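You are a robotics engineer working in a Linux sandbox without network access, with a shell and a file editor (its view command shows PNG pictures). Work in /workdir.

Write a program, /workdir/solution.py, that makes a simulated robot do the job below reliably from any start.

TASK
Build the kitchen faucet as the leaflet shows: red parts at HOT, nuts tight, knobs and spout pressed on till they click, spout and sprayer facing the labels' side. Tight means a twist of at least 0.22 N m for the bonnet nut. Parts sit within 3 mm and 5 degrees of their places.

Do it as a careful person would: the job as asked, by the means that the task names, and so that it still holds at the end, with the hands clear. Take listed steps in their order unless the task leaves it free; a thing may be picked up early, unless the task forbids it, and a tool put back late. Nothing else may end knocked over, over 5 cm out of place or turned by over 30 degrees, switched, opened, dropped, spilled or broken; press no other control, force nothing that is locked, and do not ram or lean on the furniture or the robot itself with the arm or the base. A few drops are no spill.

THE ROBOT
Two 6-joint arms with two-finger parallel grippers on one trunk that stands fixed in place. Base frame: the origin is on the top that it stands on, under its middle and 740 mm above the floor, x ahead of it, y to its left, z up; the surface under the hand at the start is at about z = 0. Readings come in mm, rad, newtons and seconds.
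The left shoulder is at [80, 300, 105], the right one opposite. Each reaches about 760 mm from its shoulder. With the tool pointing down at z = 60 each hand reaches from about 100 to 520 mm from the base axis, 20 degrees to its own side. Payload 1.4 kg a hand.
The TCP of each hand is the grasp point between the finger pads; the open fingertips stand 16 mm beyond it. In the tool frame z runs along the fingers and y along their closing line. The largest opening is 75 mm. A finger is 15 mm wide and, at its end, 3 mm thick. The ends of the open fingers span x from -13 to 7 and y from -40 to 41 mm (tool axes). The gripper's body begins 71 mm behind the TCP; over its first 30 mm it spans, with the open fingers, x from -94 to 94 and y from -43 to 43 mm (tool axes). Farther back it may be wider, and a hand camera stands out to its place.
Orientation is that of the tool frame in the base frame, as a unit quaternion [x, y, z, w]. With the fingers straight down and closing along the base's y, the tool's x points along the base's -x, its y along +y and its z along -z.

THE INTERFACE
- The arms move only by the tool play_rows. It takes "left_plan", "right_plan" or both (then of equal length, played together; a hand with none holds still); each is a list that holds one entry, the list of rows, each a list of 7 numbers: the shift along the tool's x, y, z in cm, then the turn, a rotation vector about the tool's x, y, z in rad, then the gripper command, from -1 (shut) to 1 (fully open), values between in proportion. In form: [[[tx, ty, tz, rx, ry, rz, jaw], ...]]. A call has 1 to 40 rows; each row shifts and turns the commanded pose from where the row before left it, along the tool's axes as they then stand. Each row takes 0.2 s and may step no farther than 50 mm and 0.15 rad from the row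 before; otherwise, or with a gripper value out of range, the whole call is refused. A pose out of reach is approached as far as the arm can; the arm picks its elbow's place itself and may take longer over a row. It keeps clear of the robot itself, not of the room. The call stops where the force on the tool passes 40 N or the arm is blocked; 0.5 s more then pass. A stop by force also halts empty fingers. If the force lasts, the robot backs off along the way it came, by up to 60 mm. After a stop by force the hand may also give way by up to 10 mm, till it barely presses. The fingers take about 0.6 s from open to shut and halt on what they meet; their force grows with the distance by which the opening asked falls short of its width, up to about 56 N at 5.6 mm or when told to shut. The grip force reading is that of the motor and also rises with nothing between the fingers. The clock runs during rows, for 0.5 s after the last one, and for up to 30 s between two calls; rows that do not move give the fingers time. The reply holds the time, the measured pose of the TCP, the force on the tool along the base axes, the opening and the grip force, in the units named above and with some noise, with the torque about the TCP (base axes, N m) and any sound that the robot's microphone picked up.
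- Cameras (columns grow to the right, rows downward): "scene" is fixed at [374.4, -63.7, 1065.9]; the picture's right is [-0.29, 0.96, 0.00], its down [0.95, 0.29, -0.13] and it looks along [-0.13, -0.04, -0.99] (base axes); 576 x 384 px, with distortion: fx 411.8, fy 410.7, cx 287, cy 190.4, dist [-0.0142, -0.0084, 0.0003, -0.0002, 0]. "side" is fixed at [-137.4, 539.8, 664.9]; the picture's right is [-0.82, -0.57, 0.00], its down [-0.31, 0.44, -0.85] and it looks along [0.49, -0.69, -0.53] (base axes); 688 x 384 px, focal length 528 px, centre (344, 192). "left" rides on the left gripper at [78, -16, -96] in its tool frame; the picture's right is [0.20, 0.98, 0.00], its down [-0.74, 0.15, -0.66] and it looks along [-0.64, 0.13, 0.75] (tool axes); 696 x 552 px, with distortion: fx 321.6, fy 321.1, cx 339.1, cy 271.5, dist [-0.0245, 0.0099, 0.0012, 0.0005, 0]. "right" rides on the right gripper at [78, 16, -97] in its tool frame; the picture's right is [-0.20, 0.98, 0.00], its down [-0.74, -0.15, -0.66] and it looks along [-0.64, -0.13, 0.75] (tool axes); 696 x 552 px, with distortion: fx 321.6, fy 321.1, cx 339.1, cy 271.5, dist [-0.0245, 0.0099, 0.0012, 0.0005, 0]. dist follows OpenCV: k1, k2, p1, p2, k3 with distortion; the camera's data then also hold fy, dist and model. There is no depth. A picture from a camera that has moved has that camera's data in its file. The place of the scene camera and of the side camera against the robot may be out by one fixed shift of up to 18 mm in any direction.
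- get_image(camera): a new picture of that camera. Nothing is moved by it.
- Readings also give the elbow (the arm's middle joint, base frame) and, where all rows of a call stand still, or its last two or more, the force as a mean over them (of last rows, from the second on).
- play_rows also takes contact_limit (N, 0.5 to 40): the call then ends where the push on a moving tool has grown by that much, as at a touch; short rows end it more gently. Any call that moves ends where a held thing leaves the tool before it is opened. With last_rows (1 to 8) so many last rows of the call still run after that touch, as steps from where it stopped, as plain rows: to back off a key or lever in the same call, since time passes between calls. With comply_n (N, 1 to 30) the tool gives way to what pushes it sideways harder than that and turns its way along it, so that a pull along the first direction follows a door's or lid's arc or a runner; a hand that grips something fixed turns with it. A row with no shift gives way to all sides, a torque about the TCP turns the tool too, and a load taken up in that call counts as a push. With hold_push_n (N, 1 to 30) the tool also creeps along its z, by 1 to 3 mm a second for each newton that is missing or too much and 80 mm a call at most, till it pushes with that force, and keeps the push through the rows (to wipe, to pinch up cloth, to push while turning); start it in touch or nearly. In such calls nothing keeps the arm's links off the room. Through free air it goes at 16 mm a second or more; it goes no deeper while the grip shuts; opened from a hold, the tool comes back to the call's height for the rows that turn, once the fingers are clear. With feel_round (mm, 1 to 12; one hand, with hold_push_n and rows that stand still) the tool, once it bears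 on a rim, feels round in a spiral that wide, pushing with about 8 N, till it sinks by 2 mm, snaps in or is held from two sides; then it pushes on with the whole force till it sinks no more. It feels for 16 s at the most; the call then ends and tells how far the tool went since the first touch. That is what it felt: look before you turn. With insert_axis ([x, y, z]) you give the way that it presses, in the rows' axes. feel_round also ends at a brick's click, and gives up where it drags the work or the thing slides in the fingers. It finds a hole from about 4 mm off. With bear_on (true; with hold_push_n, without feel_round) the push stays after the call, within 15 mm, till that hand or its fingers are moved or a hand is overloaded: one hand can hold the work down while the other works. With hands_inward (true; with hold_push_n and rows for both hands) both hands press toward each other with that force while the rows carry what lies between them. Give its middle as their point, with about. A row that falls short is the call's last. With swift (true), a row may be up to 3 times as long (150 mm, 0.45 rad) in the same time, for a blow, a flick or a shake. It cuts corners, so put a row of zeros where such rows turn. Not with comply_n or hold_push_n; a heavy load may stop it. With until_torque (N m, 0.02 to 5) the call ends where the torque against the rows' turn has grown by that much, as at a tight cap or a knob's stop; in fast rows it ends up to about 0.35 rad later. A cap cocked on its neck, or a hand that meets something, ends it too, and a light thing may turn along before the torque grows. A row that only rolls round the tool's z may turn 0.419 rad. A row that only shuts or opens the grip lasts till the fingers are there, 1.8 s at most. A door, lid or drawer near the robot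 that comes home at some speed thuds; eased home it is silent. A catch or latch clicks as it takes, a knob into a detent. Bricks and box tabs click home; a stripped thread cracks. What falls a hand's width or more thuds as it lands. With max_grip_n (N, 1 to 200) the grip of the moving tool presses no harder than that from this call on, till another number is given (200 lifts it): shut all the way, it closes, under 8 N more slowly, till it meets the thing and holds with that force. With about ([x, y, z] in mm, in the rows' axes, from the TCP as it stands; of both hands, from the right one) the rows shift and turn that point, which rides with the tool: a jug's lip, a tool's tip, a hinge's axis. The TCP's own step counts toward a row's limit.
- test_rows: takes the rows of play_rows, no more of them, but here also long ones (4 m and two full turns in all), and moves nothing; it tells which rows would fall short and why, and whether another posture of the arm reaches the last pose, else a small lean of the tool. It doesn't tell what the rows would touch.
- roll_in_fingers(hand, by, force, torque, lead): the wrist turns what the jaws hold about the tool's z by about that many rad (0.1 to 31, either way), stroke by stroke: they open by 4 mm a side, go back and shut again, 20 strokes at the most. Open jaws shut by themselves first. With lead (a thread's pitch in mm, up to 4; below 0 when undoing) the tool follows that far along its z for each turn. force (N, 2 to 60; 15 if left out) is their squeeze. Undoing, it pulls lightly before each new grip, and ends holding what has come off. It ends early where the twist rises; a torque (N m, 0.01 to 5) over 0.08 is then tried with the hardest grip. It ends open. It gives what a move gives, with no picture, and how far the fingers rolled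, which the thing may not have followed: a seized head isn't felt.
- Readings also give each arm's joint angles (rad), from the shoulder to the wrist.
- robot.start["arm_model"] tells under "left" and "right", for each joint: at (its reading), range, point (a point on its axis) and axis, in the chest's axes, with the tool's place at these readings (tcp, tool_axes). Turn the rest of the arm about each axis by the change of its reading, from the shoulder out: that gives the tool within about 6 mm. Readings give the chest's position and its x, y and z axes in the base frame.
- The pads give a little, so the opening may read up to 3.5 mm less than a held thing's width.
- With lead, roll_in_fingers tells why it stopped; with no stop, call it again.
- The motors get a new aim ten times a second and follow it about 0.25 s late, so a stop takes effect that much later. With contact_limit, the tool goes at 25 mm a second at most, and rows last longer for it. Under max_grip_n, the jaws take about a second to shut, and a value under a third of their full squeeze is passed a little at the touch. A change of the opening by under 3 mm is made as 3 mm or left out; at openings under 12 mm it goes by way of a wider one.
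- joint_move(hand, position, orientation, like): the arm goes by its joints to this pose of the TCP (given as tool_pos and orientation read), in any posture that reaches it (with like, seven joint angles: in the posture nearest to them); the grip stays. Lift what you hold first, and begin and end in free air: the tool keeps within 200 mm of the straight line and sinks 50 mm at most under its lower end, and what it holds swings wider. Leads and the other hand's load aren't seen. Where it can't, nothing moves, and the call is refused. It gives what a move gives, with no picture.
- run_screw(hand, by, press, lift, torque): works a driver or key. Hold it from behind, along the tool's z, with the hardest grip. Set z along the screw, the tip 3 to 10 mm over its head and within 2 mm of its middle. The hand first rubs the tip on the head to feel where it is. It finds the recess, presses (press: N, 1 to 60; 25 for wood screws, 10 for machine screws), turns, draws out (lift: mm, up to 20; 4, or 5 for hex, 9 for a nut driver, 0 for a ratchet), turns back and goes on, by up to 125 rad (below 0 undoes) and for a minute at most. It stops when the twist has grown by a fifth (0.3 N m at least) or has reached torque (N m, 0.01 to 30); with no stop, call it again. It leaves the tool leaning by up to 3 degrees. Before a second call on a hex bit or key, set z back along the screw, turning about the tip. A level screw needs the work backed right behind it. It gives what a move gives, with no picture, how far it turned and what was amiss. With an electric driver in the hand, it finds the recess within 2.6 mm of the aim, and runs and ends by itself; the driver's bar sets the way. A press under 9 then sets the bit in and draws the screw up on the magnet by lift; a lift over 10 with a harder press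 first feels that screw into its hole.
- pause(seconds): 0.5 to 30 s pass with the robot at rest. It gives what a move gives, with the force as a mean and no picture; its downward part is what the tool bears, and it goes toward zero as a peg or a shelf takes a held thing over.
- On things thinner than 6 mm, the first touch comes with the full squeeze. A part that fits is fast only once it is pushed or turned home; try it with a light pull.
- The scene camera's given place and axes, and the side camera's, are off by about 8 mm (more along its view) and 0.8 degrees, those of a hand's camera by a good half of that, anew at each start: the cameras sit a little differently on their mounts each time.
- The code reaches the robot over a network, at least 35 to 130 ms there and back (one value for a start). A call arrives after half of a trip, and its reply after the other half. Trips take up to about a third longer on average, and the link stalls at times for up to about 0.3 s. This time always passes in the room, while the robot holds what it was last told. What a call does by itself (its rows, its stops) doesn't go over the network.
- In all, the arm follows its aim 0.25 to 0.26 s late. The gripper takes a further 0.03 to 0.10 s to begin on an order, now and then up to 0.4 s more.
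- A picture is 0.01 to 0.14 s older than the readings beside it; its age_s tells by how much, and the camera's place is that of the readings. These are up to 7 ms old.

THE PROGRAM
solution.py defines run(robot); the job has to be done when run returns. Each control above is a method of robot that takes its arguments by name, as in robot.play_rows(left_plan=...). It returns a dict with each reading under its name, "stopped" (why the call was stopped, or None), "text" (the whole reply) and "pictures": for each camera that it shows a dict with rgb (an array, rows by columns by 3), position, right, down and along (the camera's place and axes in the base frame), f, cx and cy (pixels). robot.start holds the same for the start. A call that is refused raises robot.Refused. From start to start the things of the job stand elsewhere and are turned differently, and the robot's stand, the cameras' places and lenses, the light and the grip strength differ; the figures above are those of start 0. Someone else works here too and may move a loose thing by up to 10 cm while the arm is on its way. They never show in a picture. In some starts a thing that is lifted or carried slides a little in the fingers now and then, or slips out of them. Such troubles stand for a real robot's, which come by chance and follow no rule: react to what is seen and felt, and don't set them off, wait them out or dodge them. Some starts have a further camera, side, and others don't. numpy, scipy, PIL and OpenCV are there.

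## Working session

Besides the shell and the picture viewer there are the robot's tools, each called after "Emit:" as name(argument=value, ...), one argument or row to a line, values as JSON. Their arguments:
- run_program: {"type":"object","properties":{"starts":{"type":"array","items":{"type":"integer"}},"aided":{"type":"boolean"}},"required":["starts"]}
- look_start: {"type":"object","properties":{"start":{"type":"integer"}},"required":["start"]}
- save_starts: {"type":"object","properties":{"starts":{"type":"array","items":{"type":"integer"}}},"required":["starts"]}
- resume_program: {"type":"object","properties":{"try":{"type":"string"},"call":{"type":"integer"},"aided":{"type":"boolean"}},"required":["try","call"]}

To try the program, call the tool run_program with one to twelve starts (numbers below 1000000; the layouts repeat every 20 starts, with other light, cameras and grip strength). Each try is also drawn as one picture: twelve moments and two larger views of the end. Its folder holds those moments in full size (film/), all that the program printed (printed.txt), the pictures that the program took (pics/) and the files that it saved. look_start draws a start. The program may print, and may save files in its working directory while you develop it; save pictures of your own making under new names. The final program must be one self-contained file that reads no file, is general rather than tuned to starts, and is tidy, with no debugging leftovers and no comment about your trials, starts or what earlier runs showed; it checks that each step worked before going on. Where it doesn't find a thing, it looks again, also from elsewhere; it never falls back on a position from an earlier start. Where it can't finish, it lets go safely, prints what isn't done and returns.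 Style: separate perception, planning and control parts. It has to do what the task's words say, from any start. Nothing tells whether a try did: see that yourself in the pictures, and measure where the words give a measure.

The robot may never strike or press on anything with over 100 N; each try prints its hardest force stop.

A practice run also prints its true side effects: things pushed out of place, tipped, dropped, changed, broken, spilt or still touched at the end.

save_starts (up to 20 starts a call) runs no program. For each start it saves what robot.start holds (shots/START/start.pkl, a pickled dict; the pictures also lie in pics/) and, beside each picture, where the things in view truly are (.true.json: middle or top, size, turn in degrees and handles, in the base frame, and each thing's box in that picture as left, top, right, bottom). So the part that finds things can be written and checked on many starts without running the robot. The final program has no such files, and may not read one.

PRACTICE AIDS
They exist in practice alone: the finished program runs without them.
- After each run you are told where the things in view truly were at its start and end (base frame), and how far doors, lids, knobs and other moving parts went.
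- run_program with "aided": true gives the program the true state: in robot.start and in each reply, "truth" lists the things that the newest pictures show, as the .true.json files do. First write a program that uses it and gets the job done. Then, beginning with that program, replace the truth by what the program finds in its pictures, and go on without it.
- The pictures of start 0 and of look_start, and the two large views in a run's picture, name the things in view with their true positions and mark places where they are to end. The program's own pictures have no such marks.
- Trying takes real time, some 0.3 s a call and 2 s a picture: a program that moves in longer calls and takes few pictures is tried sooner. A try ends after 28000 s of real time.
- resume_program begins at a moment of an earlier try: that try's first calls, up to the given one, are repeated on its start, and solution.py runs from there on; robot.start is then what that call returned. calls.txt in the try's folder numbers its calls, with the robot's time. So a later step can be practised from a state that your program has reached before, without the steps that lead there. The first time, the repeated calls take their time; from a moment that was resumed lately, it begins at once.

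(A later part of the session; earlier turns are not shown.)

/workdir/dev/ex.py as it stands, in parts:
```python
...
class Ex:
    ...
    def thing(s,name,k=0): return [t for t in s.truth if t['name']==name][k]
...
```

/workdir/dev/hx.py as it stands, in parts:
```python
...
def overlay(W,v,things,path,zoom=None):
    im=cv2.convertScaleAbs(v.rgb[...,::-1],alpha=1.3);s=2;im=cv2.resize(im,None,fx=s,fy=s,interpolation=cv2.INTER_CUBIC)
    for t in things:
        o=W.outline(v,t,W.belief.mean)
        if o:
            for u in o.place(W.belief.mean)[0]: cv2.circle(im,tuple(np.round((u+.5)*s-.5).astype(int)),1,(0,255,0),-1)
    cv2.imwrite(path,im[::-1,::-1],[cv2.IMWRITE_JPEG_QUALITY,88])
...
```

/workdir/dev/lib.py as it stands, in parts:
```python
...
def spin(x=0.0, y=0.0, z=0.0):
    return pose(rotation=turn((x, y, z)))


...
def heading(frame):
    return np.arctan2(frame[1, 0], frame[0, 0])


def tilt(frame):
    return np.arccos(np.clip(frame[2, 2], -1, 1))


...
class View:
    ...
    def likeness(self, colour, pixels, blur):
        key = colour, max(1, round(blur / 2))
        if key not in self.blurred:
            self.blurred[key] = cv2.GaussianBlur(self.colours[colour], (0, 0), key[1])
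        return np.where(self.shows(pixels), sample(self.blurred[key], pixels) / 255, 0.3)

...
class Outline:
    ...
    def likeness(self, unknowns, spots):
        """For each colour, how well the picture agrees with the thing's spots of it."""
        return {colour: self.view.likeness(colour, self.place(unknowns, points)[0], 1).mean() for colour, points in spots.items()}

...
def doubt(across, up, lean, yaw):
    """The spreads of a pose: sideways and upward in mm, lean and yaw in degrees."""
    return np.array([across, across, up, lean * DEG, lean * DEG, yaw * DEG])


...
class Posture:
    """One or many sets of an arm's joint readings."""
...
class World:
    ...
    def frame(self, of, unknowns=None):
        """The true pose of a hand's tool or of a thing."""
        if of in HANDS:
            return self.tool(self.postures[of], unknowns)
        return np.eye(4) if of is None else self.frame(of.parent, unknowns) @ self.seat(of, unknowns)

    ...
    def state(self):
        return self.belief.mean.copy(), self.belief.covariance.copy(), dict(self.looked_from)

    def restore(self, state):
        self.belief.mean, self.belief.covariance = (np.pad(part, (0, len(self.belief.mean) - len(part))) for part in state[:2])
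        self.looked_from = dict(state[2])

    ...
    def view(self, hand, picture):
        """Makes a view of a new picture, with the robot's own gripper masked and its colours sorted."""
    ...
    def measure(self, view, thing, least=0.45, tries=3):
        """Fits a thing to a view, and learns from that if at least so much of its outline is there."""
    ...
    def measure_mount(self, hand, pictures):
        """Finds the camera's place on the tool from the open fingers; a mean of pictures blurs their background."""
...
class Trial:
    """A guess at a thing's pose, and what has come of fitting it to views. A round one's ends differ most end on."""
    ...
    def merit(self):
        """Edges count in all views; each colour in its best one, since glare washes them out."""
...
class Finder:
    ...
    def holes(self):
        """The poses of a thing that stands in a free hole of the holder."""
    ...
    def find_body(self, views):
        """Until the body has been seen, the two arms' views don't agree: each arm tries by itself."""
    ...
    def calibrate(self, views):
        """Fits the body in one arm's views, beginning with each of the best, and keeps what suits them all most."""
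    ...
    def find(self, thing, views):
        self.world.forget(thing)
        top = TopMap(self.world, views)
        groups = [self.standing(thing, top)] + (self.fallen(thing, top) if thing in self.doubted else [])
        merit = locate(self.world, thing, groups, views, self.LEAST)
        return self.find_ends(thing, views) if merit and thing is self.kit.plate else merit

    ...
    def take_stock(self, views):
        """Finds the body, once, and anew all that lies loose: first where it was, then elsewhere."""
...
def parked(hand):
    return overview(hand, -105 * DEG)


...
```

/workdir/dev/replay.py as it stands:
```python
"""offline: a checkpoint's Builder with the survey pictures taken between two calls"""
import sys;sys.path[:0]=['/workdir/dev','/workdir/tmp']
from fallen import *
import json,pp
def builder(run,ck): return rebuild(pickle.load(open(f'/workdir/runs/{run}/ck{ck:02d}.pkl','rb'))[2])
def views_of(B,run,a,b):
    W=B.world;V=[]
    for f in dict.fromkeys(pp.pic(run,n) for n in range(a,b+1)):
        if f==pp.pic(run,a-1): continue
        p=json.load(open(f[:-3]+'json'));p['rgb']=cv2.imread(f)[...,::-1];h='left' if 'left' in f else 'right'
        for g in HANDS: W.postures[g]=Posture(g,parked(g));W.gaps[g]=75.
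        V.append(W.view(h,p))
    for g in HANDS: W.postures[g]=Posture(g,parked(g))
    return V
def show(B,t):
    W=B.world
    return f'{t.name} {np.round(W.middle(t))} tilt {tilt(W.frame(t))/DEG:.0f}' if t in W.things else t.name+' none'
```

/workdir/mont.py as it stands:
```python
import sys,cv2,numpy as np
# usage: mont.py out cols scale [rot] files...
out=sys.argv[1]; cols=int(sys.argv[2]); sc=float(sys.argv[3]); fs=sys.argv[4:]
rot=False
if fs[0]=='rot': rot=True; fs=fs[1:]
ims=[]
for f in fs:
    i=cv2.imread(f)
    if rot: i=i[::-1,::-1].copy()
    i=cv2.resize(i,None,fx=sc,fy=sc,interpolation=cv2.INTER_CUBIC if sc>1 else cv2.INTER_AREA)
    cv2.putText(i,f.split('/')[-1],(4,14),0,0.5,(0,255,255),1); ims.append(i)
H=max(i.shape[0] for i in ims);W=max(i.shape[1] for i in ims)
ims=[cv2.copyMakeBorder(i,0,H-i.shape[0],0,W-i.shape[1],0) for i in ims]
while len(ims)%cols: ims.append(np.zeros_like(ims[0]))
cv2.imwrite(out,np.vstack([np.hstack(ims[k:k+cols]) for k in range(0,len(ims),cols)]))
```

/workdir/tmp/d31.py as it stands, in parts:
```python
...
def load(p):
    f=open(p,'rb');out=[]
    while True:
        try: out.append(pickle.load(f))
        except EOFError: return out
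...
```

View /workdir/runs/051_start806/film.png

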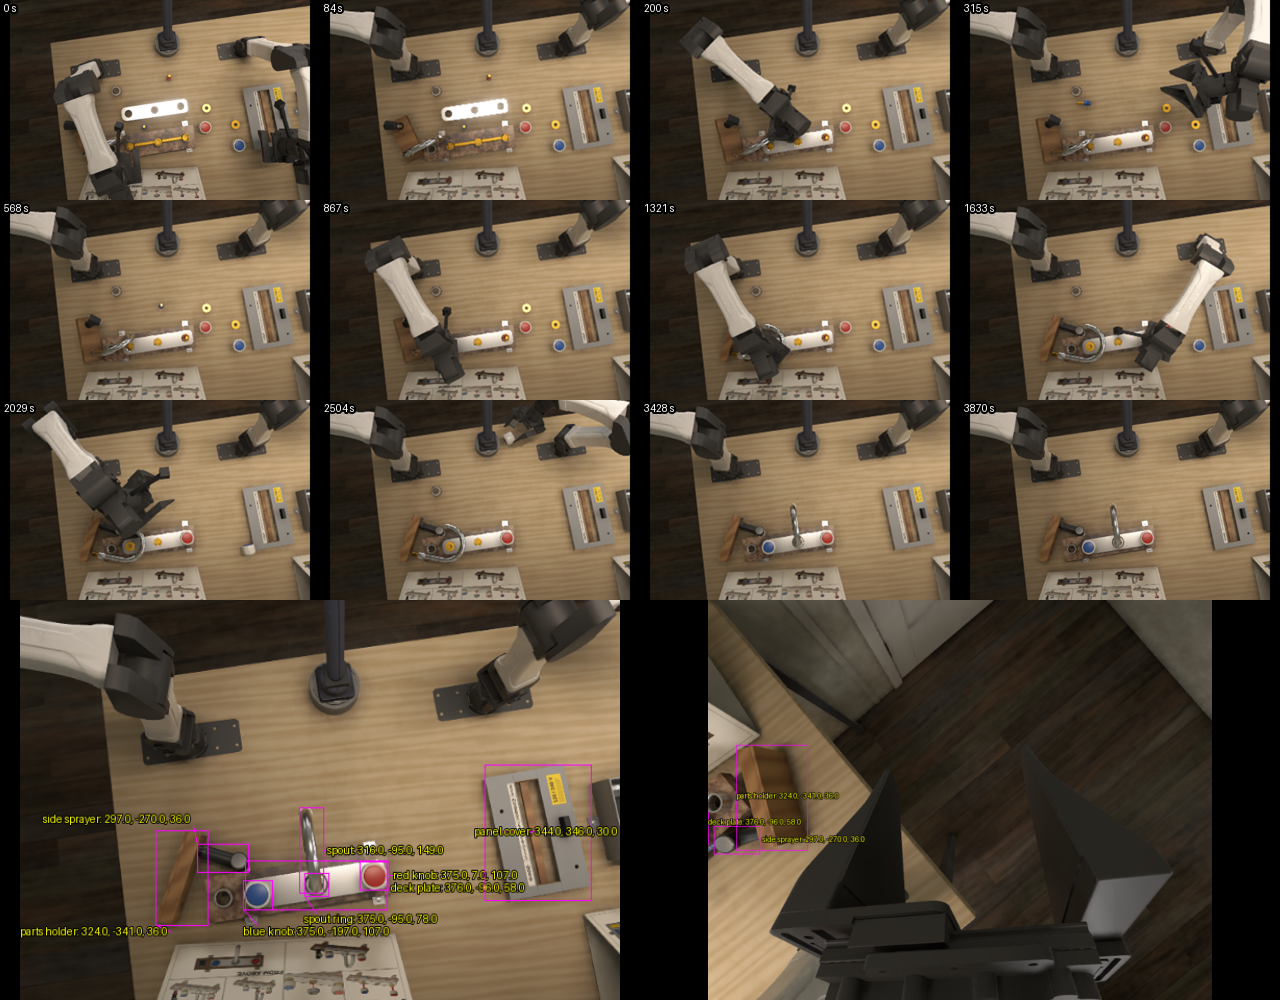

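```bash
cd /workdir && sed -n 1,112p runs/051_start806/log.txt | cut -c1-260; ls runs/051_start806/film
```

```text
[0 0s] STEP 0 deck plate
[33 53s]   find holder 0.4 [325.3 -363.2 14.7] tilt 0 4s
[33 53s]   find spout 0.43 [216.8 -397.9 100.1] tilt 0 8s
[33 53s]   find blue cartridge 0.41 [311.5 -138.6 26.7] tilt 0 3s
[33 53s]   find side sprayer 0.0 11s
[33 53s] stock body [374.6 -95.8] -0 | red knob [349.8 91.0] -0 | blue knob [438.5 206.0] 0 | bonnet nut [277.1 112.2] -0 | bonnet nut [359.0 213.3] 0 | holder [324.7 -362.6] 108 | spout [272.9 -380.0] 18 | deck plate [254.0 -89.8] -1 | red cartridge [135.3 -1
[33 53s] MISSING ['side sprayer']
[33 53s]   route r [40, 34]
[37 94s]    see r body 0.74/0.3 1.0mm 0.1d; red cartridge 0.74/1.0 0.3mm 0.2d; blue cartridge 0.61/1.0 0.8mm 4.0d; deck plate 0.79/0.7 0.5mm 0.4d; deck plate 0.81/0.7 0.5mm 0.4d
[37 94s]   route r [24]
[40 97s]    see r body 0.80/0.2 0.5mm 0.1d; red cartridge 0.77/0.9 0.2mm 0.4d; blue cartridge 0.61/1.0 0.2mm 0.3d; deck plate 0.77/0.7 0.3mm 0.1d; deck plate 0.77/0.7 0.2mm 0.1d
[41 100s]   settled x1 [-0.5 -1.1 -0.2] [-0.1 0.2 0.1]
[42 101s]   felt [1.0 0.4 1.5] [0.0 0.0 0.1] F [0.8, 0.2, 0.3]
[42 101s]  reached deck plate right cost 0.9 pitch 10 head 89 lean 10 [-0.0 -1.2 21.5] goal None miss [1.0 0.4 1.5]
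[43 103s]   gap 53.5 51.7
[45 104s]    see r deck plate 0.78/0.6 0.2mm 0.2d; deck plate 0.78/0.6 0.3mm 0.2d; body 0.81/0.2 0.8mm 0.1d; red cartridge 0.76/1.0 0.2mm 0.2d; blue cartridge 0.63/1.0 0.1mm 0.2d
[45 104s]   route r [21, 21]
[47 108s]    see r deck plate 0.74/0.6 0.6mm 0.6d; deck plate 0.72/0.6 0.2mm 0.2d; blue cartridge 0.68/0.5 0.2mm 0.0d
[50 112s]   settled x1 [-0.4 -1.2 1.9] [0.0 0.0 -0.1]
[51 112s]    see r deck plate 0.81/0.6 0.7mm 0.5d; deck plate 0.80/0.6 0.7mm 0.5d; blue cartridge 0.69/0.8 0.2mm 0.1d
[54 118s]   settled x3 [0.4 0.4 -0.4] [0.1 -0.1 0.1]
[55 118s]    see r deck plate 0.78/0.6 0.1mm 0.0d; deck plate 0.78/0.6 0.1mm 0.0d; blue cartridge 0.69/0.7 0.4mm 0.1d
[56 120s]   felt [0.1 -0.6 2.6] [0.2 -0.4 0.1] F [0.4, 1.4, 1.8]
[57 120s]    see r deck plate 0.86/0.5 0.2mm 0.2d; deck plate 0.85/0.5 0.3mm 0.4d; blue cartridge 0.66/0.9 0.4mm 0.1d
[57 120s]   entered deck plate [0.0 -0.7 0.6] -> [-0.0 -0.1 0.5]
[57 120s]   down deck plate [374.8 -95.7 44.7] tilt 0 is 1 pitch 10
[58 121s]   bear 0 moved [-0.1 -0.6 0.1] [-0.1 0.0 0.0] F [-0.4, 0.3, -1.0] T [0.02, -0.02, -0.04]
[61 123s]    see r body 0.70/0.3 0.4mm 0.1d; blue cartridge 0.71/0.8 0.4mm 0.1d; deck plate 0.89/0.6 0.9mm 0.6d; deck plate 0.88/0.6 1.3mm 1.0d
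[62 125s]  left deck plate [0.8 -0.0 0.6 0.2]
[62 125s]   accept True deck plate [0.8 -0.0 0.6 0.2]
[62 125s] STEP 1 red cartridge
[62 125s]   route r [34, 40]
[64 136s]   route l [40, 40]
[68 148s]    see l red cartridge 0.66/1.0 1.1mm 0.2d; red cartridge 0.68/1.0 1.0mm 6.8d; red cartridge 0.76/1.0 0.2mm 0.2d
[68 148s]   route l [24]
[71 152s]    see l red cartridge 0.73/1.0 0.6mm 0.7d; red cartridge 0.74/1.0 0.6mm 1.5d
[72 154s]   settled x1 [-0.1 0.5 -1.7] [0.1 0.1 0.2]
[73 156s]   felt [-0.7 -0.2 0.3] [-0.1 -0.0 0.1] F [0.4, -1.0, 0.9]
[73 156s]  reached red cartridge left cost 0.5 pitch 20 head -109 lean 20 [2.3 -0.0 49.8] goal None miss [-0.7 -0.2 0.3]
[74 157s]   gap 10.5 52.3
[76 158s]    see l red cartridge 0.80/0.7 0.7mm 1.4d; red cartridge 0.87/0.7 1.8mm 2.2d
[76 158s]   route l [19]
[78 164s]    see l red cartridge 0.88/0.7 0.2mm 0.6d; red cartridge 0.88/0.7 0.2mm 0.9d; deck plate 0.79/0.5 2.5mm 0.3d; red knob 0.83/1.0 1.5mm 0.1d
[82 170s]   settled x2 [0.3 -0.7 0.5] [-0.1 -0.0 0.0]
[83 170s]    see l red cartridge 0.86/0.7 0.0mm 0.3d; red cartridge 0.86/0.7 0.3mm 0.5d; deck plate 0.78/0.5 0.5mm 0.2d; red knob 0.79/1.0 0.2mm 0.2d
[84 173s]   settled x1 [0.4 -0.3 -0.9] [0.1 0.1 0.1]
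[85 173s]    see l red cartridge 0.87/0.7 0.0mm 0.1d; red cartridge 0.86/0.7 0.1mm 0.4d; deck plate 0.81/0.4 0.7mm 0.1d; red knob 0.77/1.0 0.1mm 0.2d
[86 176s]   felt [0.1 -0.1 2.1] [0.2 -0.2 -0.2] F [1.2, -2.3, 3.9]
[87 176s]    see l red cartridge 0.89/0.3 0.1mm 0.1d; red cartridge 0.84/0.3 0.7mm 0.6d; deck plate 0.79/0.4 0.3mm 0.0d; red knob 0.71/1.0 0.1mm 0.6d
[87 176s]   entered red cartridge [-0.8 -0.5 0.3] -> [-0.1 -0.2 0.8]
[87 176s]   down red cartridge [374.9 6.0 52.7] tilt 0 is 0 pitch 19
[88 178s]   bear 0 moved [-0.3 -0.0 -0.2] [0.0 -0.0 -0.1] F [-0.8, 0.5, 0.4] T [0.03, 0.03, -0.03]
[91 179s]    see l deck plate 0.87/0.4 0.7mm 0.1d; red knob 0.81/1.0 0.1mm 0.2d; red cartridge 0.83/0.6 0.4mm 0.1d; red cartridge 0.86/0.6 0.5mm 4.4d
[92 181s]  left red cartridge [0.3 0.2 0.1 -0.1]
[92 181s]   accept True red cartridge [0.3 0.2 0.1 -0.1]
[92 181s] STEP 2 blue cartridge
[92 181s]   route l [40, 40]
[93 189s]   route r [38, 31]
[96 197s]    see r body 0.68/0.7 0.4mm 0.4d; deck plate 0.61/0.7 0.5mm 0.2d; red cartridge 0.70/0.6 0.3mm 0.2d; blue cartridge 0.62/1.0 0.4mm 0.3d; blue cartridge 0.62/1.0 0.5mm 1.5d; blue cartridge 0.64/1.0 0.0mm 0.4d
[96 197s]   route r [24]
[98 200s]    see r body 0.68/0.6 0.2mm 0.2d; deck plate 0.59/0.6 0.1mm 0.1d; blue cartridge 0.62/1.0 0.1mm 0.6d; blue cartridge 0.66/1.0 0.3mm 1.2d
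[98 200s]   route r [23]
[101 204s]    see r body 0.68/0.5 0.8mm 0.1d; deck plate 0.64/0.5 0.1mm 0.0d; blue cartridge 0.67/1.0 0.1mm 0.3d; blue cartridge 0.70/1.0 0.3mm 9.3d
[104 208s]   felt [3.5 1.6 3.0] [0.1 -1.1 0.2] F [-2.3, 0.4, 4.3]
[104 208s]  reached blue cartridge right cost 1.5 pitch 30 head -13 lean 30 [2.4 2.4 49.6] goal None miss [3.5 1.6 3.0]
[105 209s]   gap 10.8 51.5
[105 209s]   way_out [-10.0 0.0 0.0]
[107 211s]   bear 0 moved [0.9 -0.4 0.0] [0.1 -0.1 -0.2] F [0.4, 0.1, -0.2] T [0.02, 0.0, -0.04]
[109 212s]    see r blue cartridge 0.74/0.8 1.2mm 1.4d; blue cartridge 0.76/0.8 1.5mm 1.6d; body 0.69/0.6 0.5mm 0.1d; deck plate 0.64/0.5 0.2mm 0.0d
[109 212s]   route r [17, 35, 33]
[111 217s]    see r blue cartridge 0.71/0.8 0.2mm 0.0d; blue cartridge 0.70/0.8 0.8mm 0.4d; body 0.67/0.6 3.9mm 0.4d; deck plate 0.46/0.8 0.0mm 0.0d
[117 228s]   settled x4 [-43.2 12.7 0.9] [4.4 9.5 1.7]
[118 228s]    see r blue cartridge 0.75/0.8 0.2mm 0.2d; blue cartridge 0.73/0.8 0.5mm 0.7d; body 0.61/0.7 3.1mm 0.3d; deck plate 0.36/0.7 0.0mm 0.0d
[122 236s]   settled x4 [-43.6 14.6 -1.9] [4.3 10.3 1.8]
[123 236s]    see r blue cartridge 0.75/0.8 0.1mm 0.2d; blue cartridge 0.74/0.8 0.7mm 0.9d; body 0.61/0.7 0.3mm 0.1d; deck plate 0.29/0.7 0.0mm 0.0d
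[127 244s]   settled x4 [-43.8 14.5 -2.7] [4.2 10.3 1.9]
[128 245s] !! blue cartridge: the blue cartridge does not go into its place
[129 246s]   bear 0 moved [0.6 0.8 -1.0] [0.1 0.0 -0.0] F [0.2, 0.3, 1.2] T [-0.02, 0.02, 0.0]
[129 246s]   route r [27]
[131 249s]    see r blue cartridge 0.77/0.8 0.1mm 0.3d; blue cartridge 0.80/0.8 0.4mm 0.9d; body 0.72/0.7 0.4mm 0.1d; deck plate 0.45/0.6 0.0mm 0.0d
[133 252s]   felt [1.0 1.7 1.4] [0.4 0.2 0.3] F [-0.3, -0.9, 1.0]
[133 252s]   down blue cartridge [240.0 -160.0 0.0] tilt 0 is 0 pitch 29
[134 252s]   bear 0 moved [-0.0 0.1 0.2] [0.0 0.0 -0.1] F [0.7, 1.3, -0.8] T [0.03, -0.01, 0.04]
[137 254s]    see r body 0.69/0.6 0.7mm 0.1d; deck plate 0.34/0.5 0.0mm 0.0d; blue cartridge 0.71/1.0 2.9mm 1.2d; blue cartridge 0.77/1.0 2.9mm 11.6d
[138 256s]   route r [23]
[140 259s]    see r body 0.63/0.3 2.1mm 0.3d; deck plate 0.36/0.4 0.0mm 0.0d; spout ring 0.51/1.0 0.6mm 0.0d; blue cartridge 0.68/1.0 0.8mm 0.1d; blue cartridge 0.67/1.0 0.9mm 0.3d; blue cartridge 0.71/1.0 0.1mm 1.7d
[140 259s]   route r [23]
[143 262s]    see r body 0.66/0.3 0.8mm 0.1d; deck plate 0.43/0.3 0.0mm 0.0d; spout ring 0.53/1.0 0.2mm 0.0d; blue cartridge 0.73/1.0 0.1mm 0.3d; blue cartridge 0.78/1.0 0.2mm 0.5d
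[144 265s]   felt [0.7 -0.8 0.9] [-0.1 0.1 -0.2] F [-0.3, 0.0, 0.7]
[144 265s]  reached blue cartridge right cost 0.7 pitch 20 head -58 lean 20 [2.2 0.6 49.8] goal None miss [0.7 -0.8 0.9]
[145 266s]   gap 10.5 52.4
[147 267s]    see r blue cartridge 0.77/0.7 1.3mm 1.4d; blue cartridge 0.77/0.7 1.3mm 1.7d; body 0.64/0.3 0.6mm 0.1d; deck plate 0.36/0.4 0.0mm 0.0d; spout ring 0.51/1.0 0.2mm 0.1d
[147 267s]   route r [28, 18]
[148 270s]   >> stopped in row 4 (right hand): the held thing left the tool; the commanded pose is now the measured one
[148 270s] !! blue cartridge: stopped in row 4 (right hand): the held thing left the tool; the commanded pose is now the measured one
[149 271s]   bear 0 moved [0.6 0.6 0.2] [0.0 -0.0 0.0] F [0.5, 0.8, 0.7] T [-0.02, -0.04, -0.03]
[150 271s]   bear 0 moved [-0.2 0.4 -0.1] [-0.0 0.0 0.1] F [0.4, 1.1, -0.4] T [0.0, 0.01, 0.02]
[154 275s]   route r [40, 23]
[171 299s]   route l [40]
[185 323s]   find holder 0.0 1s
[185 323s]   find spout 0.0 12s
[185 323s]   find blue cartridge 0.56 [207.5 -205.3 9.8] tilt 90 7s
[185 323s]   find side sprayer 0.0 3s
[185 323s] stock body [374.7 -95.8] -0 | red knob [350.3 90.9] 2 | blue knob [438.1 205.9] 0 | bonnet nut [277.5 112.2] -0 | bonnet nut [358.6 213.7] 0 | spout ring [155.9 -228.5] -0 | blue cartridge [211.7 -179.0] 88
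[185 323s] MISSING ['holder', 'spout', 'side sprayer']
[185 323s]   route r [31, 31]
[188 360s]    see r body 0.71/0.6 0.3mm 0.0d; deck plate 0.44/0.5 0.0mm 0.0d; spout ring 0.61/1.0 0.9mm 0.0d
[188 360s]   find blue cartridge 0.58 [207.8 -205.8 8.7] tilt 92 8s
[188 360s]   route r [40, 13]
[190 377s]    see r body 0.67/0.3 1.1mm 0.1d; deck plate 0.36/0.5 0.0mm 0.0d; spout ring 0.78/1.0 0.2mm 0.0d
[190 377s]   find blue cartridge 0.62 [207.4 -205.9 9.8] tilt 90 9s
[190 377s]   plan blue cartridge -> body right 10.2 0s
00_0s.png
01_84s.png
02_200s.png
03_315s.png
04_568s.png
05_867s.png
06_1321s.png
07_1633s.png
08_2029s.png
09_2504s.png
10_3428s.png
11_3870s.png
```

```bash
cd /workdir && ls runs/051_start806/pics | head -40; cat dev/hx.py | head -60; ls tmp/*.py | tr '\n' ' '
```

```text
000_left.json
000_left.png
000_right.json
000_right.png
000_scene.json
000_scene.png
000_side.json
000_side.png
005_left.json
005_left.png
008_left.json
008_left.png
010_left.json
010_left.png
012_left.json
012_left.png
015_left.json
015_left.png
017_left.json
017_left.png
022_right.json
022_right.png
025_right.json
025_right.png
027_right.json
027_right.png
031_right.json
031_right.png
033_right.json
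033_right.png
035_right.json
035_right.png
038_right.json
038_right.png
040_right.json
040_right.png
046_right.json
046_right.png
049_right.json
049_right.png
"""dev harness: call counter, checkpoints, overlays"""
import pickle,os,time,glob
from lib import *
import lib
np.set_printoptions(precision=2,suppress=True,linewidth=200)
def P(p,yaw=0,pitch=0): return pose(p,aim(yaw*DEG,pitch*DEG))
def Z(x,y,yaw,z=0): return pose((x,y,z),turn((0,0,yaw*DEG)))
def extra(r): return [l for l in r['text'].split('\n') if l.strip() and not l.startswith(('clock','left_','right_','chest','stops so far')) and 'joints allow' not in l]
class Rec:
    def __init__(s,robot,n=0): s.r=robot;s.start=robot.start;s.n=n;s.Refused=robot.Refused;s.last=robot.start;s.truth=robot.start.get('truth');s.log=[]
    def __getattr__(s,name):
        if name.startswith('__') or name=='r': raise AttributeError(name)
        def f(**k):
            r=getattr(s.r,name)(**k);s.n+=1
            if r.get('truth'): s.truth=r['truth']
            if name!='get_image':
                s.last=r;e=extra(r)
                if e: print(f'  [{s.n}] >>',' | '.join(e)[:420])
            s.log.append((s.n,name,k,r));return r
        return f
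def overlay(W,v,things,path,zoom=None):
    im=cv2.convertScaleAbs(v.rgb[...,::-1],alpha=1.3);s=2;im=cv2.resize(im,None,fx=s,fy=s,interpolation=cv2.INTER_CUBIC)
    for t in things:
        o=W.outline(v,t,W.belief.mean)
        if o:
            for u in o.place(W.belief.mean)[0]: cv2.circle(im,tuple(np.round((u+.5)*s-.5).astype(int)),1,(0,255,0),-1)
    cv2.imwrite(path,im[::-1,::-1],[cv2.IMWRITE_JPEG_QUALITY,88])
def save(name,R,*objs):
    arms=[a for o in objs if isinstance(o,dict) for a in o.values() if isinstance(a,Arm)]
    for a in arms: a.robot=None
    pickle.dump((R.n,os.getcwd(),objs),open(f'/workdir/tmp/ck_{name}.pkl','wb'));print('checkpoint',name,'call',R.n,os.getcwd())
    for a in arms: a.robot=R
def load(name,robot):
    n,_,objs=pickle.load(open(f'/workdir/tmp/ck_{name}.pkl','rb'));R=Rec(robot,n)
    for o in objs:
        if isinstance(o,dict):
            for a in o.values():
                if isinstance(a,Arm): a.robot=R
    return (R,*objs)
tmp/b.py tmp/b1.py tmp/b2.py tmp/b3.py tmp/b4.py tmp/c1.py tmp/c2.py tmp/colstat.py tmp/colstat2.py tmp/cov.py tmp/cov2.py tmp/cov3.py tmp/d1.py tmp/d10.py tmp/d11.py tmp/d12.py tmp/d13.py tmp/d2.py tmp/d3.py tmp/d30.py tmp/d31.py tmp/d32.py tmp/d33.py tmp/d34.py tmp/d35.py tmp/d4.py tmp/d5.py tmp/d6.py tmp/d7.py tmp/d8.py tmp/d9.py tmp/devsol.py tmp/dropsol.py tmp/e1.py tmp/e2.py tmp/e3.py tmp/e4.py tmp/e5.py tmp/f1.py tmp/f10.py tmp/f2.py tmp/f3.py tmp/f4.py tmp/f5.py tmp/f6.py tmp/f7.py tmp/f8.py tmp/f9.py tmp/fa.py tmp/fa2.py tmp/final_048.py tmp/fit.py tmp/g1.py tmp/g2.py tmp/g3.py tmp/grip.py tmp/grip2.py tmp/h1.py tmp/h2.py tmp/h3.py tmp/k.py tmp/lag.py tmp/lag2.py tmp/lg3.py tmp/m.py tmp/mem.py tmp/p.py tmp/p2.py tmp/p3.py tmp/p5.py tmp/p6.py tmp/p7.py tmp/p8.py tmp/pp.py tmp/r.py tmp/r1.py tmp/r2.py tmp/r3.py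 tmp/r4.py tmp/r5.py tmp/robotshape.py tmp/s1.py tmp/t1.py tmp/wr.py tmp/z.py 
```

```bash
cd /workdir && python3 mont.py tmp/a.png 3 0.9 runs/051_start806/pics/0{22,25,27,31,33}_right.png runs/051_start806/pics/000_scene.png; cat tmp/pp.py; cat tmp/b4.py | head -40
```

```text
import sys,glob,cv2,numpy as np
def pic(run,n):
    calls=[l.split() for l in open(f'/workdir/runs/{run}/calls.txt')]
    k=sum(1 for c in calls if c[0].isdigit() and int(c[0])<=n and c[-1]=='get_image')
    fs=sorted((f for f in glob.glob(f'/workdir/runs/{run}/pics/*.png') if not f.split('/')[-1].startswith('000')),key=lambda f:int(f.split('/')[-1].split('_')[0]))
    return fs[k-1]
if __name__=='__main__':
    ims=[]
    for run,a,b in (('031_start5',479,481),('031_start10',448,450)):
        A,B=(cv2.imread(pic(run,n))[::-1,::-1] for n in (a,b));print(pic(run,a),pic(run,b))
        e=cv2.Canny(cv2.GaussianBlur(A,(0,0),1),20,50);C=B.copy();C[e>0]=(0,255,0)
        ims.append(np.hstack([cv2.resize(x[220:552,280:660],None,fx=2,fy=2) for x in (A,C)]))
    cv2.imwrite('/workdir/tmp/a.png',np.vstack(ims))
import sys;sys.path[:0]=['/workdir/dev']
from replay import *
for run in sys.argv[1:]:
    B=builder(run,17);W,K,P=B.world,B.kit,B.planner
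    out=[]
    for part in K.parts:
        eyes=[];cs=[]
        for _ in range(3):
            c=P.viewing(W.middle(part),70+part.shape.radius,eyes);cs.append('%.1f'%c.cost)
            if c.goal is not None: eyes.append((c.goal@CAMERA_MOUNT[c.hand])[:3,3])
        out.append(part.name.split()[-1][:4]+' '+'/'.join(cs))
    print(run,' | '.join(out))
```

View /workdir/tmp/a.png

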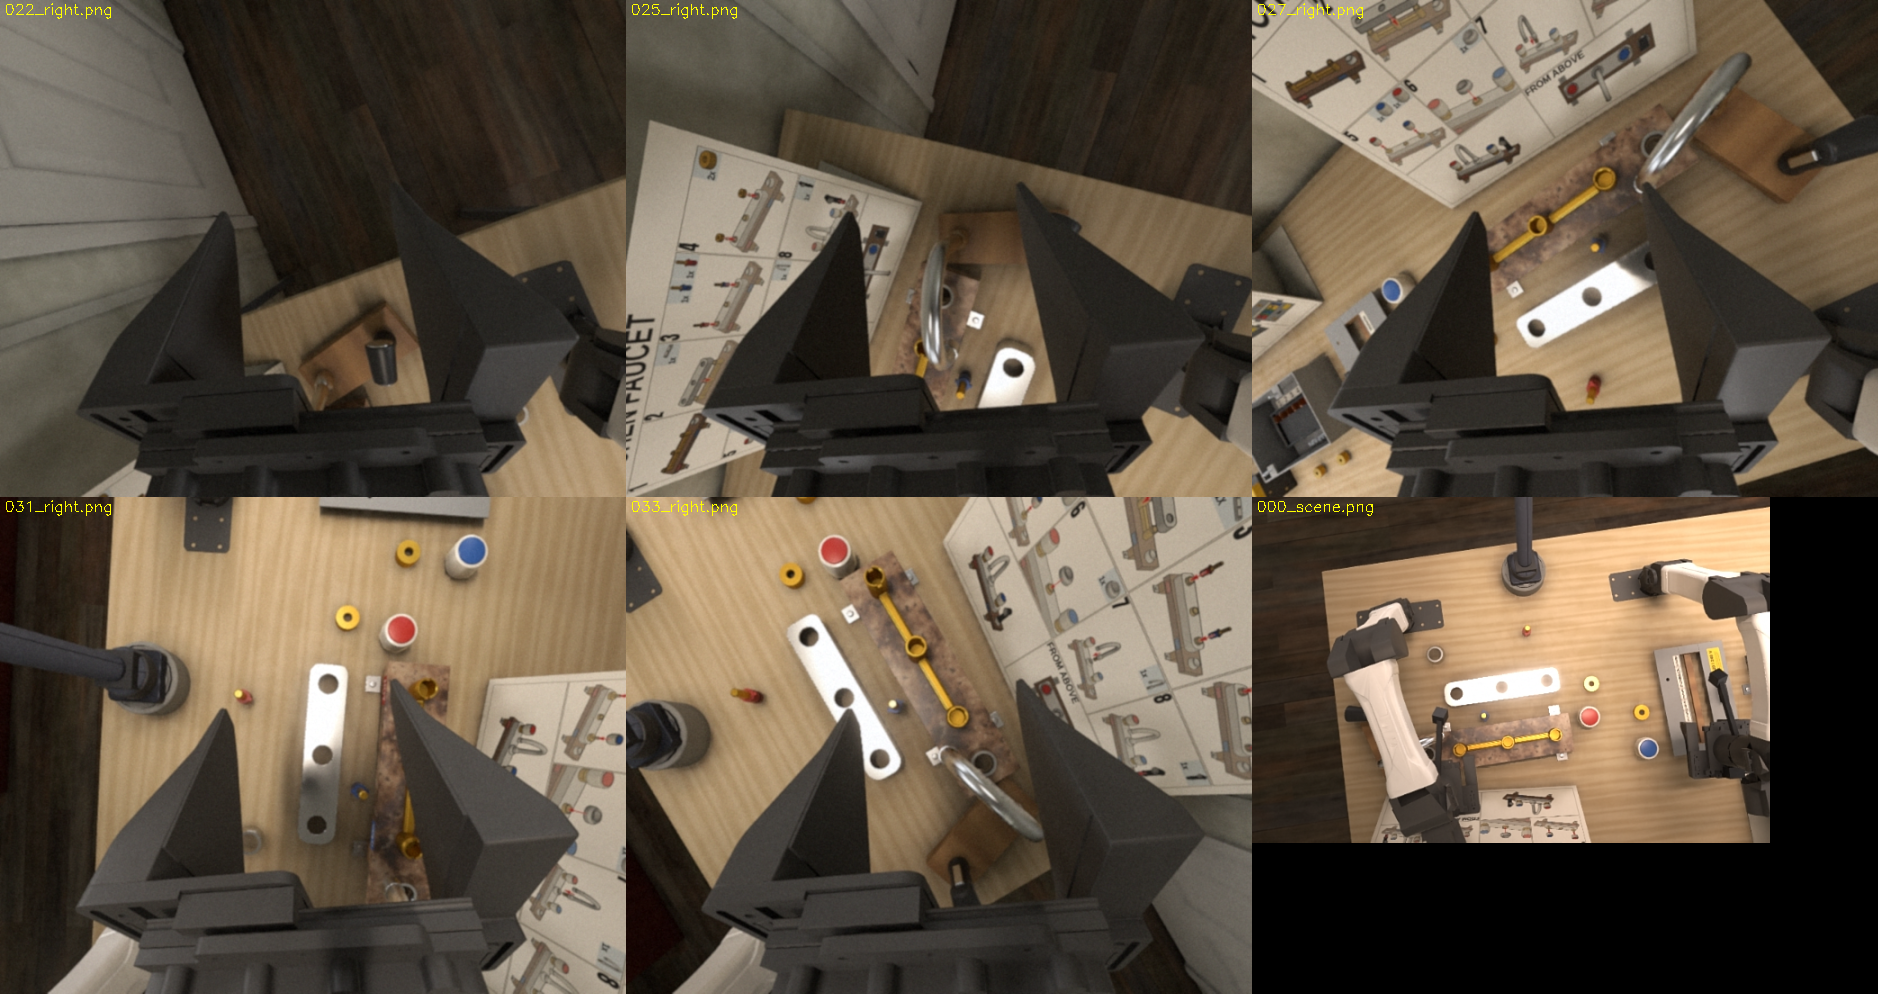

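```bash
cd /workdir && cat > dev/first.py <<'E'
"""offline: the first survey of a run"""
import sys;sys.path[:0]=['/workdir/dev']
from replay import *
def first(run):
    B=builder(run,0);W=B.world;V=[]
    fs=sorted((f for f in glob.glob(f'/workdir/runs/{run}/pics/*.png') if not f.split('/')[-1].startswith('000')),key=lambda f:int(f.split('/')[-1].split('_')[0]))[:14]
    for h in dict.fromkeys('left' if 'left' in f else 'right' for f in fs):
        ps=[]
        for f in fs:
            if h in f.split('/')[-1]:
                p=json.load(open(f[:-3]+'json'));p['rgb']=cv2.imread(f)[...,::-1];ps.append(p)
        W.postures[h]=Posture(h,parked(h))
        W.measure_mount(h,ps);V+=[W.view(h,p) for p in ps]
        W.postures[h]=Posture(h,parked(h))
    return B,V
E
cat > tmp/s2.py <<'E'
import sys;sys.path[:0]=['/workdir/dev']
from first import *
B,V=first(sys.argv[1]);W,K,F=B.world,B.kit,B.finder
adv=Trial.advance
def advance(s):
    n=len(s.fits);adv(s)
    if s.thing in (K.spout,K.sprayer,K.holder) and len(s.fits)>n:
        f=s.fits[-1];print('  ',s.thing.name,np.round(s.frame[:2,3]),round(heading(s.frame)/DEG),'view',V.index(s.views[n]),'sup %.2f share %.2f'%(f.support,f.share),{k:round(float(v),2) for k,v in f.likeness.items()},'merit %.2f'%s.merit(),'->',np.round(W.frame(s.thing)[:3,3]),round(heading(W.frame(s.thing))/DEG),'tilt %.1f'%(tilt(W.frame(s.thing))/DEG))
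Trial.advance=advance
F.take_stock(V)
for t in W.things: print(show(B,t),round(heading(W.frame(t))/DEG))
pickle.dump(0,open('/dev/null','wb'))
E
OMP_NUM_THREADS=1 python3 tmp/s2.py 051_start806 2>&1 | cut -c1-200 | grep -v sprayer
```

```text
   holder [ 320. -368.] 108 view 11 sup 0.40 share 1.00 {'wood': 0.35} merit 0.22 -> [ 326. -363.   -0.] 108 tilt 0.0
   holder [ 288. -376.] 108 view 11 sup 0.37 share 1.00 {'wood': 0.39} merit 0.22 -> [ 288. -376.    0.] 108 tilt 0.0
   holder [ 348. -356.] 108 view 11 sup 0.43 share 1.00 {'wood': 0.43} merit 0.26 -> [ 333. -361.   -0.] 108 tilt 0.0
   holder [ 256. -388.] 108 view 11 sup 0.24 share 1.00 {'wood': 0.24} merit 0.11 -> [ 256. -388.    0.] 108 tilt 0.0
   holder [ 312. -400.] 85 view 11 sup 0.23 share 1.00 {'wood': 0.37} merit 0.14 -> [ 312. -400.    0.] 85 tilt 0.0
   holder [ 348. -356.] 108 view 8 sup 0.50 share 0.92 {'wood': 0.64} merit 0.35 -> [ 331. -362.   -0.] 108 tilt 0.0
   holder [ 320. -368.] 108 view 8 sup 0.48 share 0.93 {'wood': 0.62} merit 0.33 -> [ 326. -363.   -0.] 108 tilt 0.0
   holder [ 288. -376.] 108 view 8 sup 0.33 share 1.00 {'wood': 0.61} merit 0.27 -> [ 288. -376.    0.] 108 tilt 0.0
   holder [ 312. -400.] 85 view 8 sup 0.26 share 1.00 {'wood': 0.6} merit 0.19 -> [ 312. -400.    0.] 85 tilt 0.0
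   holder [ 256. -388.] 108 view 8 sup 0.27 share 0.99 {'wood': 0.55} merit 0.19 -> [ 256. -388.    0.] 108 tilt 0.0
   holder [ 348. -356.] 108 view 13 sup 0.62 share 1.00 {'wood': 0.56} merit 0.40 -> [ 330. -362.   -0.] 108 tilt 0.0
   holder [ 320. -368.] 108 view 13 sup 0.61 share 1.00 {'wood': 0.49} merit 0.38 -> [ 325. -363.   -0.] 108 tilt 0.0
   holder [ 288. -376.] 108 view 13 sup 0.29 share 1.00 {'wood': 0.62} merit 0.26 -> [ 288. -376.    0.] 108 tilt 0.0
   holder [ 348. -356.] 108 view 10 sup 0.40 share 0.81 {'wood': 0.7} merit 0.40 -> [ 330. -362.   -0.] 108 tilt 0.0
   holder [ 320. -368.] 108 view 10 sup 0.50 share 0.83 {'wood': 0.69} merit 0.40 -> [ 325. -363.   -0.] 108 tilt 0.0
   spout [ 378. -346.] 108 view 7 sup 0.38 share 0.97 {} merit 0.31 -> [ 378. -346.    6.] 108 tilt 0.0
   spout [ 378. -346.] -162 view 11 sup 0.34 share 1.00 {} merit 0.28 -> [ 378. -346.    6.] -162 tilt 0.0
   spout [ 378. -346.] -72 view 11 sup 0.49 share 1.00 {} merit 0.39 -> [ 375. -350.    6.] -88 tilt 1.5
   spout [ 378. -346.] 18 view 11 sup 0.35 share 1.00 {} merit 0.29 -> [ 378. -346.    6.] 18 tilt 0.0
   spout [ 273. -380.] 108 view 11 sup 0.38 share 0.98 {} merit 0.32 -> [ 273. -380.    6.] 108 tilt 0.0
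   spout [ 273. -380.] -162 view 11 sup 0.34 share 1.00 {} merit 0.28 -> [ 273. -380.    6.] -162 tilt 0.0
   spout [ 273. -380.] -72 view 8 sup 0.29 share 0.81 {} merit 0.24 -> [ 273. -380.    6.] -72 tilt 0.0
   spout [ 273. -380.] 18 view 13 sup 0.39 share 0.70 {} merit 0.30 -> [ 273. -380.    6.] 18 tilt 0.0
   spout [ 378. -346.] -72 view 7 sup 0.36 share 1.00 {} merit 0.36 -> [ 375. -350.    6.] -88 tilt 1.5
   spout [ 273. -380.] 108 view 13 sup 0.24 share 0.94 {} merit 0.27 -> [ 273. -380.    6.] 108 tilt 0.0
   spout [ 378. -346.] 108 view 12 sup 0.30 share 0.94 {} merit 0.29 -> [ 378. -346.    6.] 108 tilt 0.0
   spout [ 273. -380.] 18 view 11 sup 0.37 share 0.64 {} merit 0.31 -> [ 273. -380.    6.] 18 tilt 0.0
   spout [ 378. -346.] 18 view 12 sup 0.41 share 0.90 {} merit 0.32 -> [ 377. -346.    6.] 18 tilt 0.4
   spout [ 273. -380.] -162 view 8 sup 0.30 share 0.94 {} merit 0.27 -> [ 273. -380.    6.] -162 tilt 0.0
   spout [ 378. -346.] -162 view 12 sup 0.37 share 0.93 {} merit 0.30 -> [ 378. -346.    6.] -162 tilt 0.0
   spout [ 378. -346.] -72 view 8 sup 0.21 share 0.96 {} merit 0.31 -> [ 375. -350.    6.] -88 tilt 1.5
   spout [ 378. -346.] 18 view 8 sup 0.21 share 0.87 {} merit 0.28 -> [ 377. -346.    6.] 18 tilt 0.4
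   spout [ 273. -380.] 18 view 6 sup 0.38 share 0.45 {} merit 0.32 -> [ 273. -380.    6.] 18 tilt 0.0
   spout [ 273. -380.] 18 view 12 sup 0.26 share 0.38 {} merit 0.31 -> [ 273. -380.    6.] 18 tilt 0.0
   spout [ 378. -346.] -72 view 10 sup 0.23 share 0.88 {} merit 0.29 -> [ 375. -350.    6.] -88 tilt 1.5
body [ 375. -128.   39.] tilt 0 0
red knob [350.  91.  18.] tilt 0 0
blue knob [439. 206.  18.] tilt 0 0
bonnet nut [277. 112.   6.] tilt 0 0
bonnet nut [359. 213.   6.] tilt 0 0
holder [ 325. -363.   15.] tilt 0 108
spout [ 217. -398.  100.] tilt 0 18
deck plate [254. -90.  12.] tilt 0 -1
red cartridge [135. -14.  27.] tilt 0 47
blue cartridge [ 312. -139.   27.] tilt 0 178
spout ring [ 155. -229.    7.] tilt 0 0
```

```bash
cd /workdir && cat > tmp/s3.py <<'E'
import sys;sys.path[:0]=['/workdir/dev']
from first import *
B,V=first(sys.argv[1]);W,K,F=B.world,B.kit,B.finder
F.find_body(V)
for h in HANDS: F.calibrate([v for v in V if v.posture.hand==h])
F.find(K.holder,V)
pickle.dump((B,V),open('tmp/s806.pkl','wb'))
st=W.state()
for yaw in range(-100,-55,4):
    out=[]
    for k in (7,8,10,11,13):
        W.restore(st);W.put(K.spout,F.holes()[0] @spin(z=(yaw-108)*DEG) if 0 else Z(377.5,-346,yaw,6.5),doubt(1,.5,.5,1))
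        f=W.measure(V[k],K.spout,0,2);out.append('%.2f/%.1f'%(f.support,f.share))
    print(yaw,*out)
W.restore(st);W.put(K.spout,Z(377.5,-346,-72,6.5),doubt(1,.5,.5,1))
for k in (7,8,10,11,12,13): overlay(W,V[k],[K.spout,K.holder,K.body],f'tmp/o{k:02d}.jpg')
E
OMP_NUM_THREADS=1 python3 tmp/s3.py 051_start806 && python3 mont.py tmp/a.png 3 0.5 tmp/o07.jpg tmp/o08.jpg tmp/o1[0-3].jpg; head -8 runs/051_start806/calls.txt
```

```text
-100 0.31/1.0 0.27/1.0 0.26/0.8 0.37/1.0 0.63/0.3
-96 0.36/1.0 0.26/1.0 0.31/0.8 0.46/1.0 0.59/0.3
-92 0.41/1.0 0.24/1.0 0.29/0.9 0.37/1.0 0.63/0.3
-88 0.42/1.0 0.27/1.0 0.32/0.9 0.43/1.0 0.64/0.3
-84 0.45/1.0 0.27/0.9 0.32/0.9 0.49/1.0 0.60/0.3
-80 0.45/1.0 0.28/0.9 0.31/0.9 0.42/1.0 0.63/0.3
-76 0.42/1.0 0.33/0.9 0.52/0.9 0.46/1.0 0.63/0.3
-72 0.62/1.0 0.51/0.9 0.59/0.8 0.57/1.0 0.64/0.3
-68 0.38/1.0 0.42/0.8 0.47/0.9 0.38/1.0 0.65/0.3
-64 0.39/1.0 0.30/0.8 0.30/0.8 0.37/1.0 0.62/0.3
-60 0.36/1.0 0.32/0.8 0.29/0.9 0.35/1.0 0.60/0.3
-56 0.32/1.0 0.20/0.9 0.20/0.9 0.38/1.0 0.61/0.3
1 2.5 s joint_move
2 5.4 s play_rows
3 10.0 s play_rows
4 10.0 s get_image
5 16.6 s play_rows
6 16.6 s get_image
7 18.4 s play_rows
8 18.5 s get_image
```

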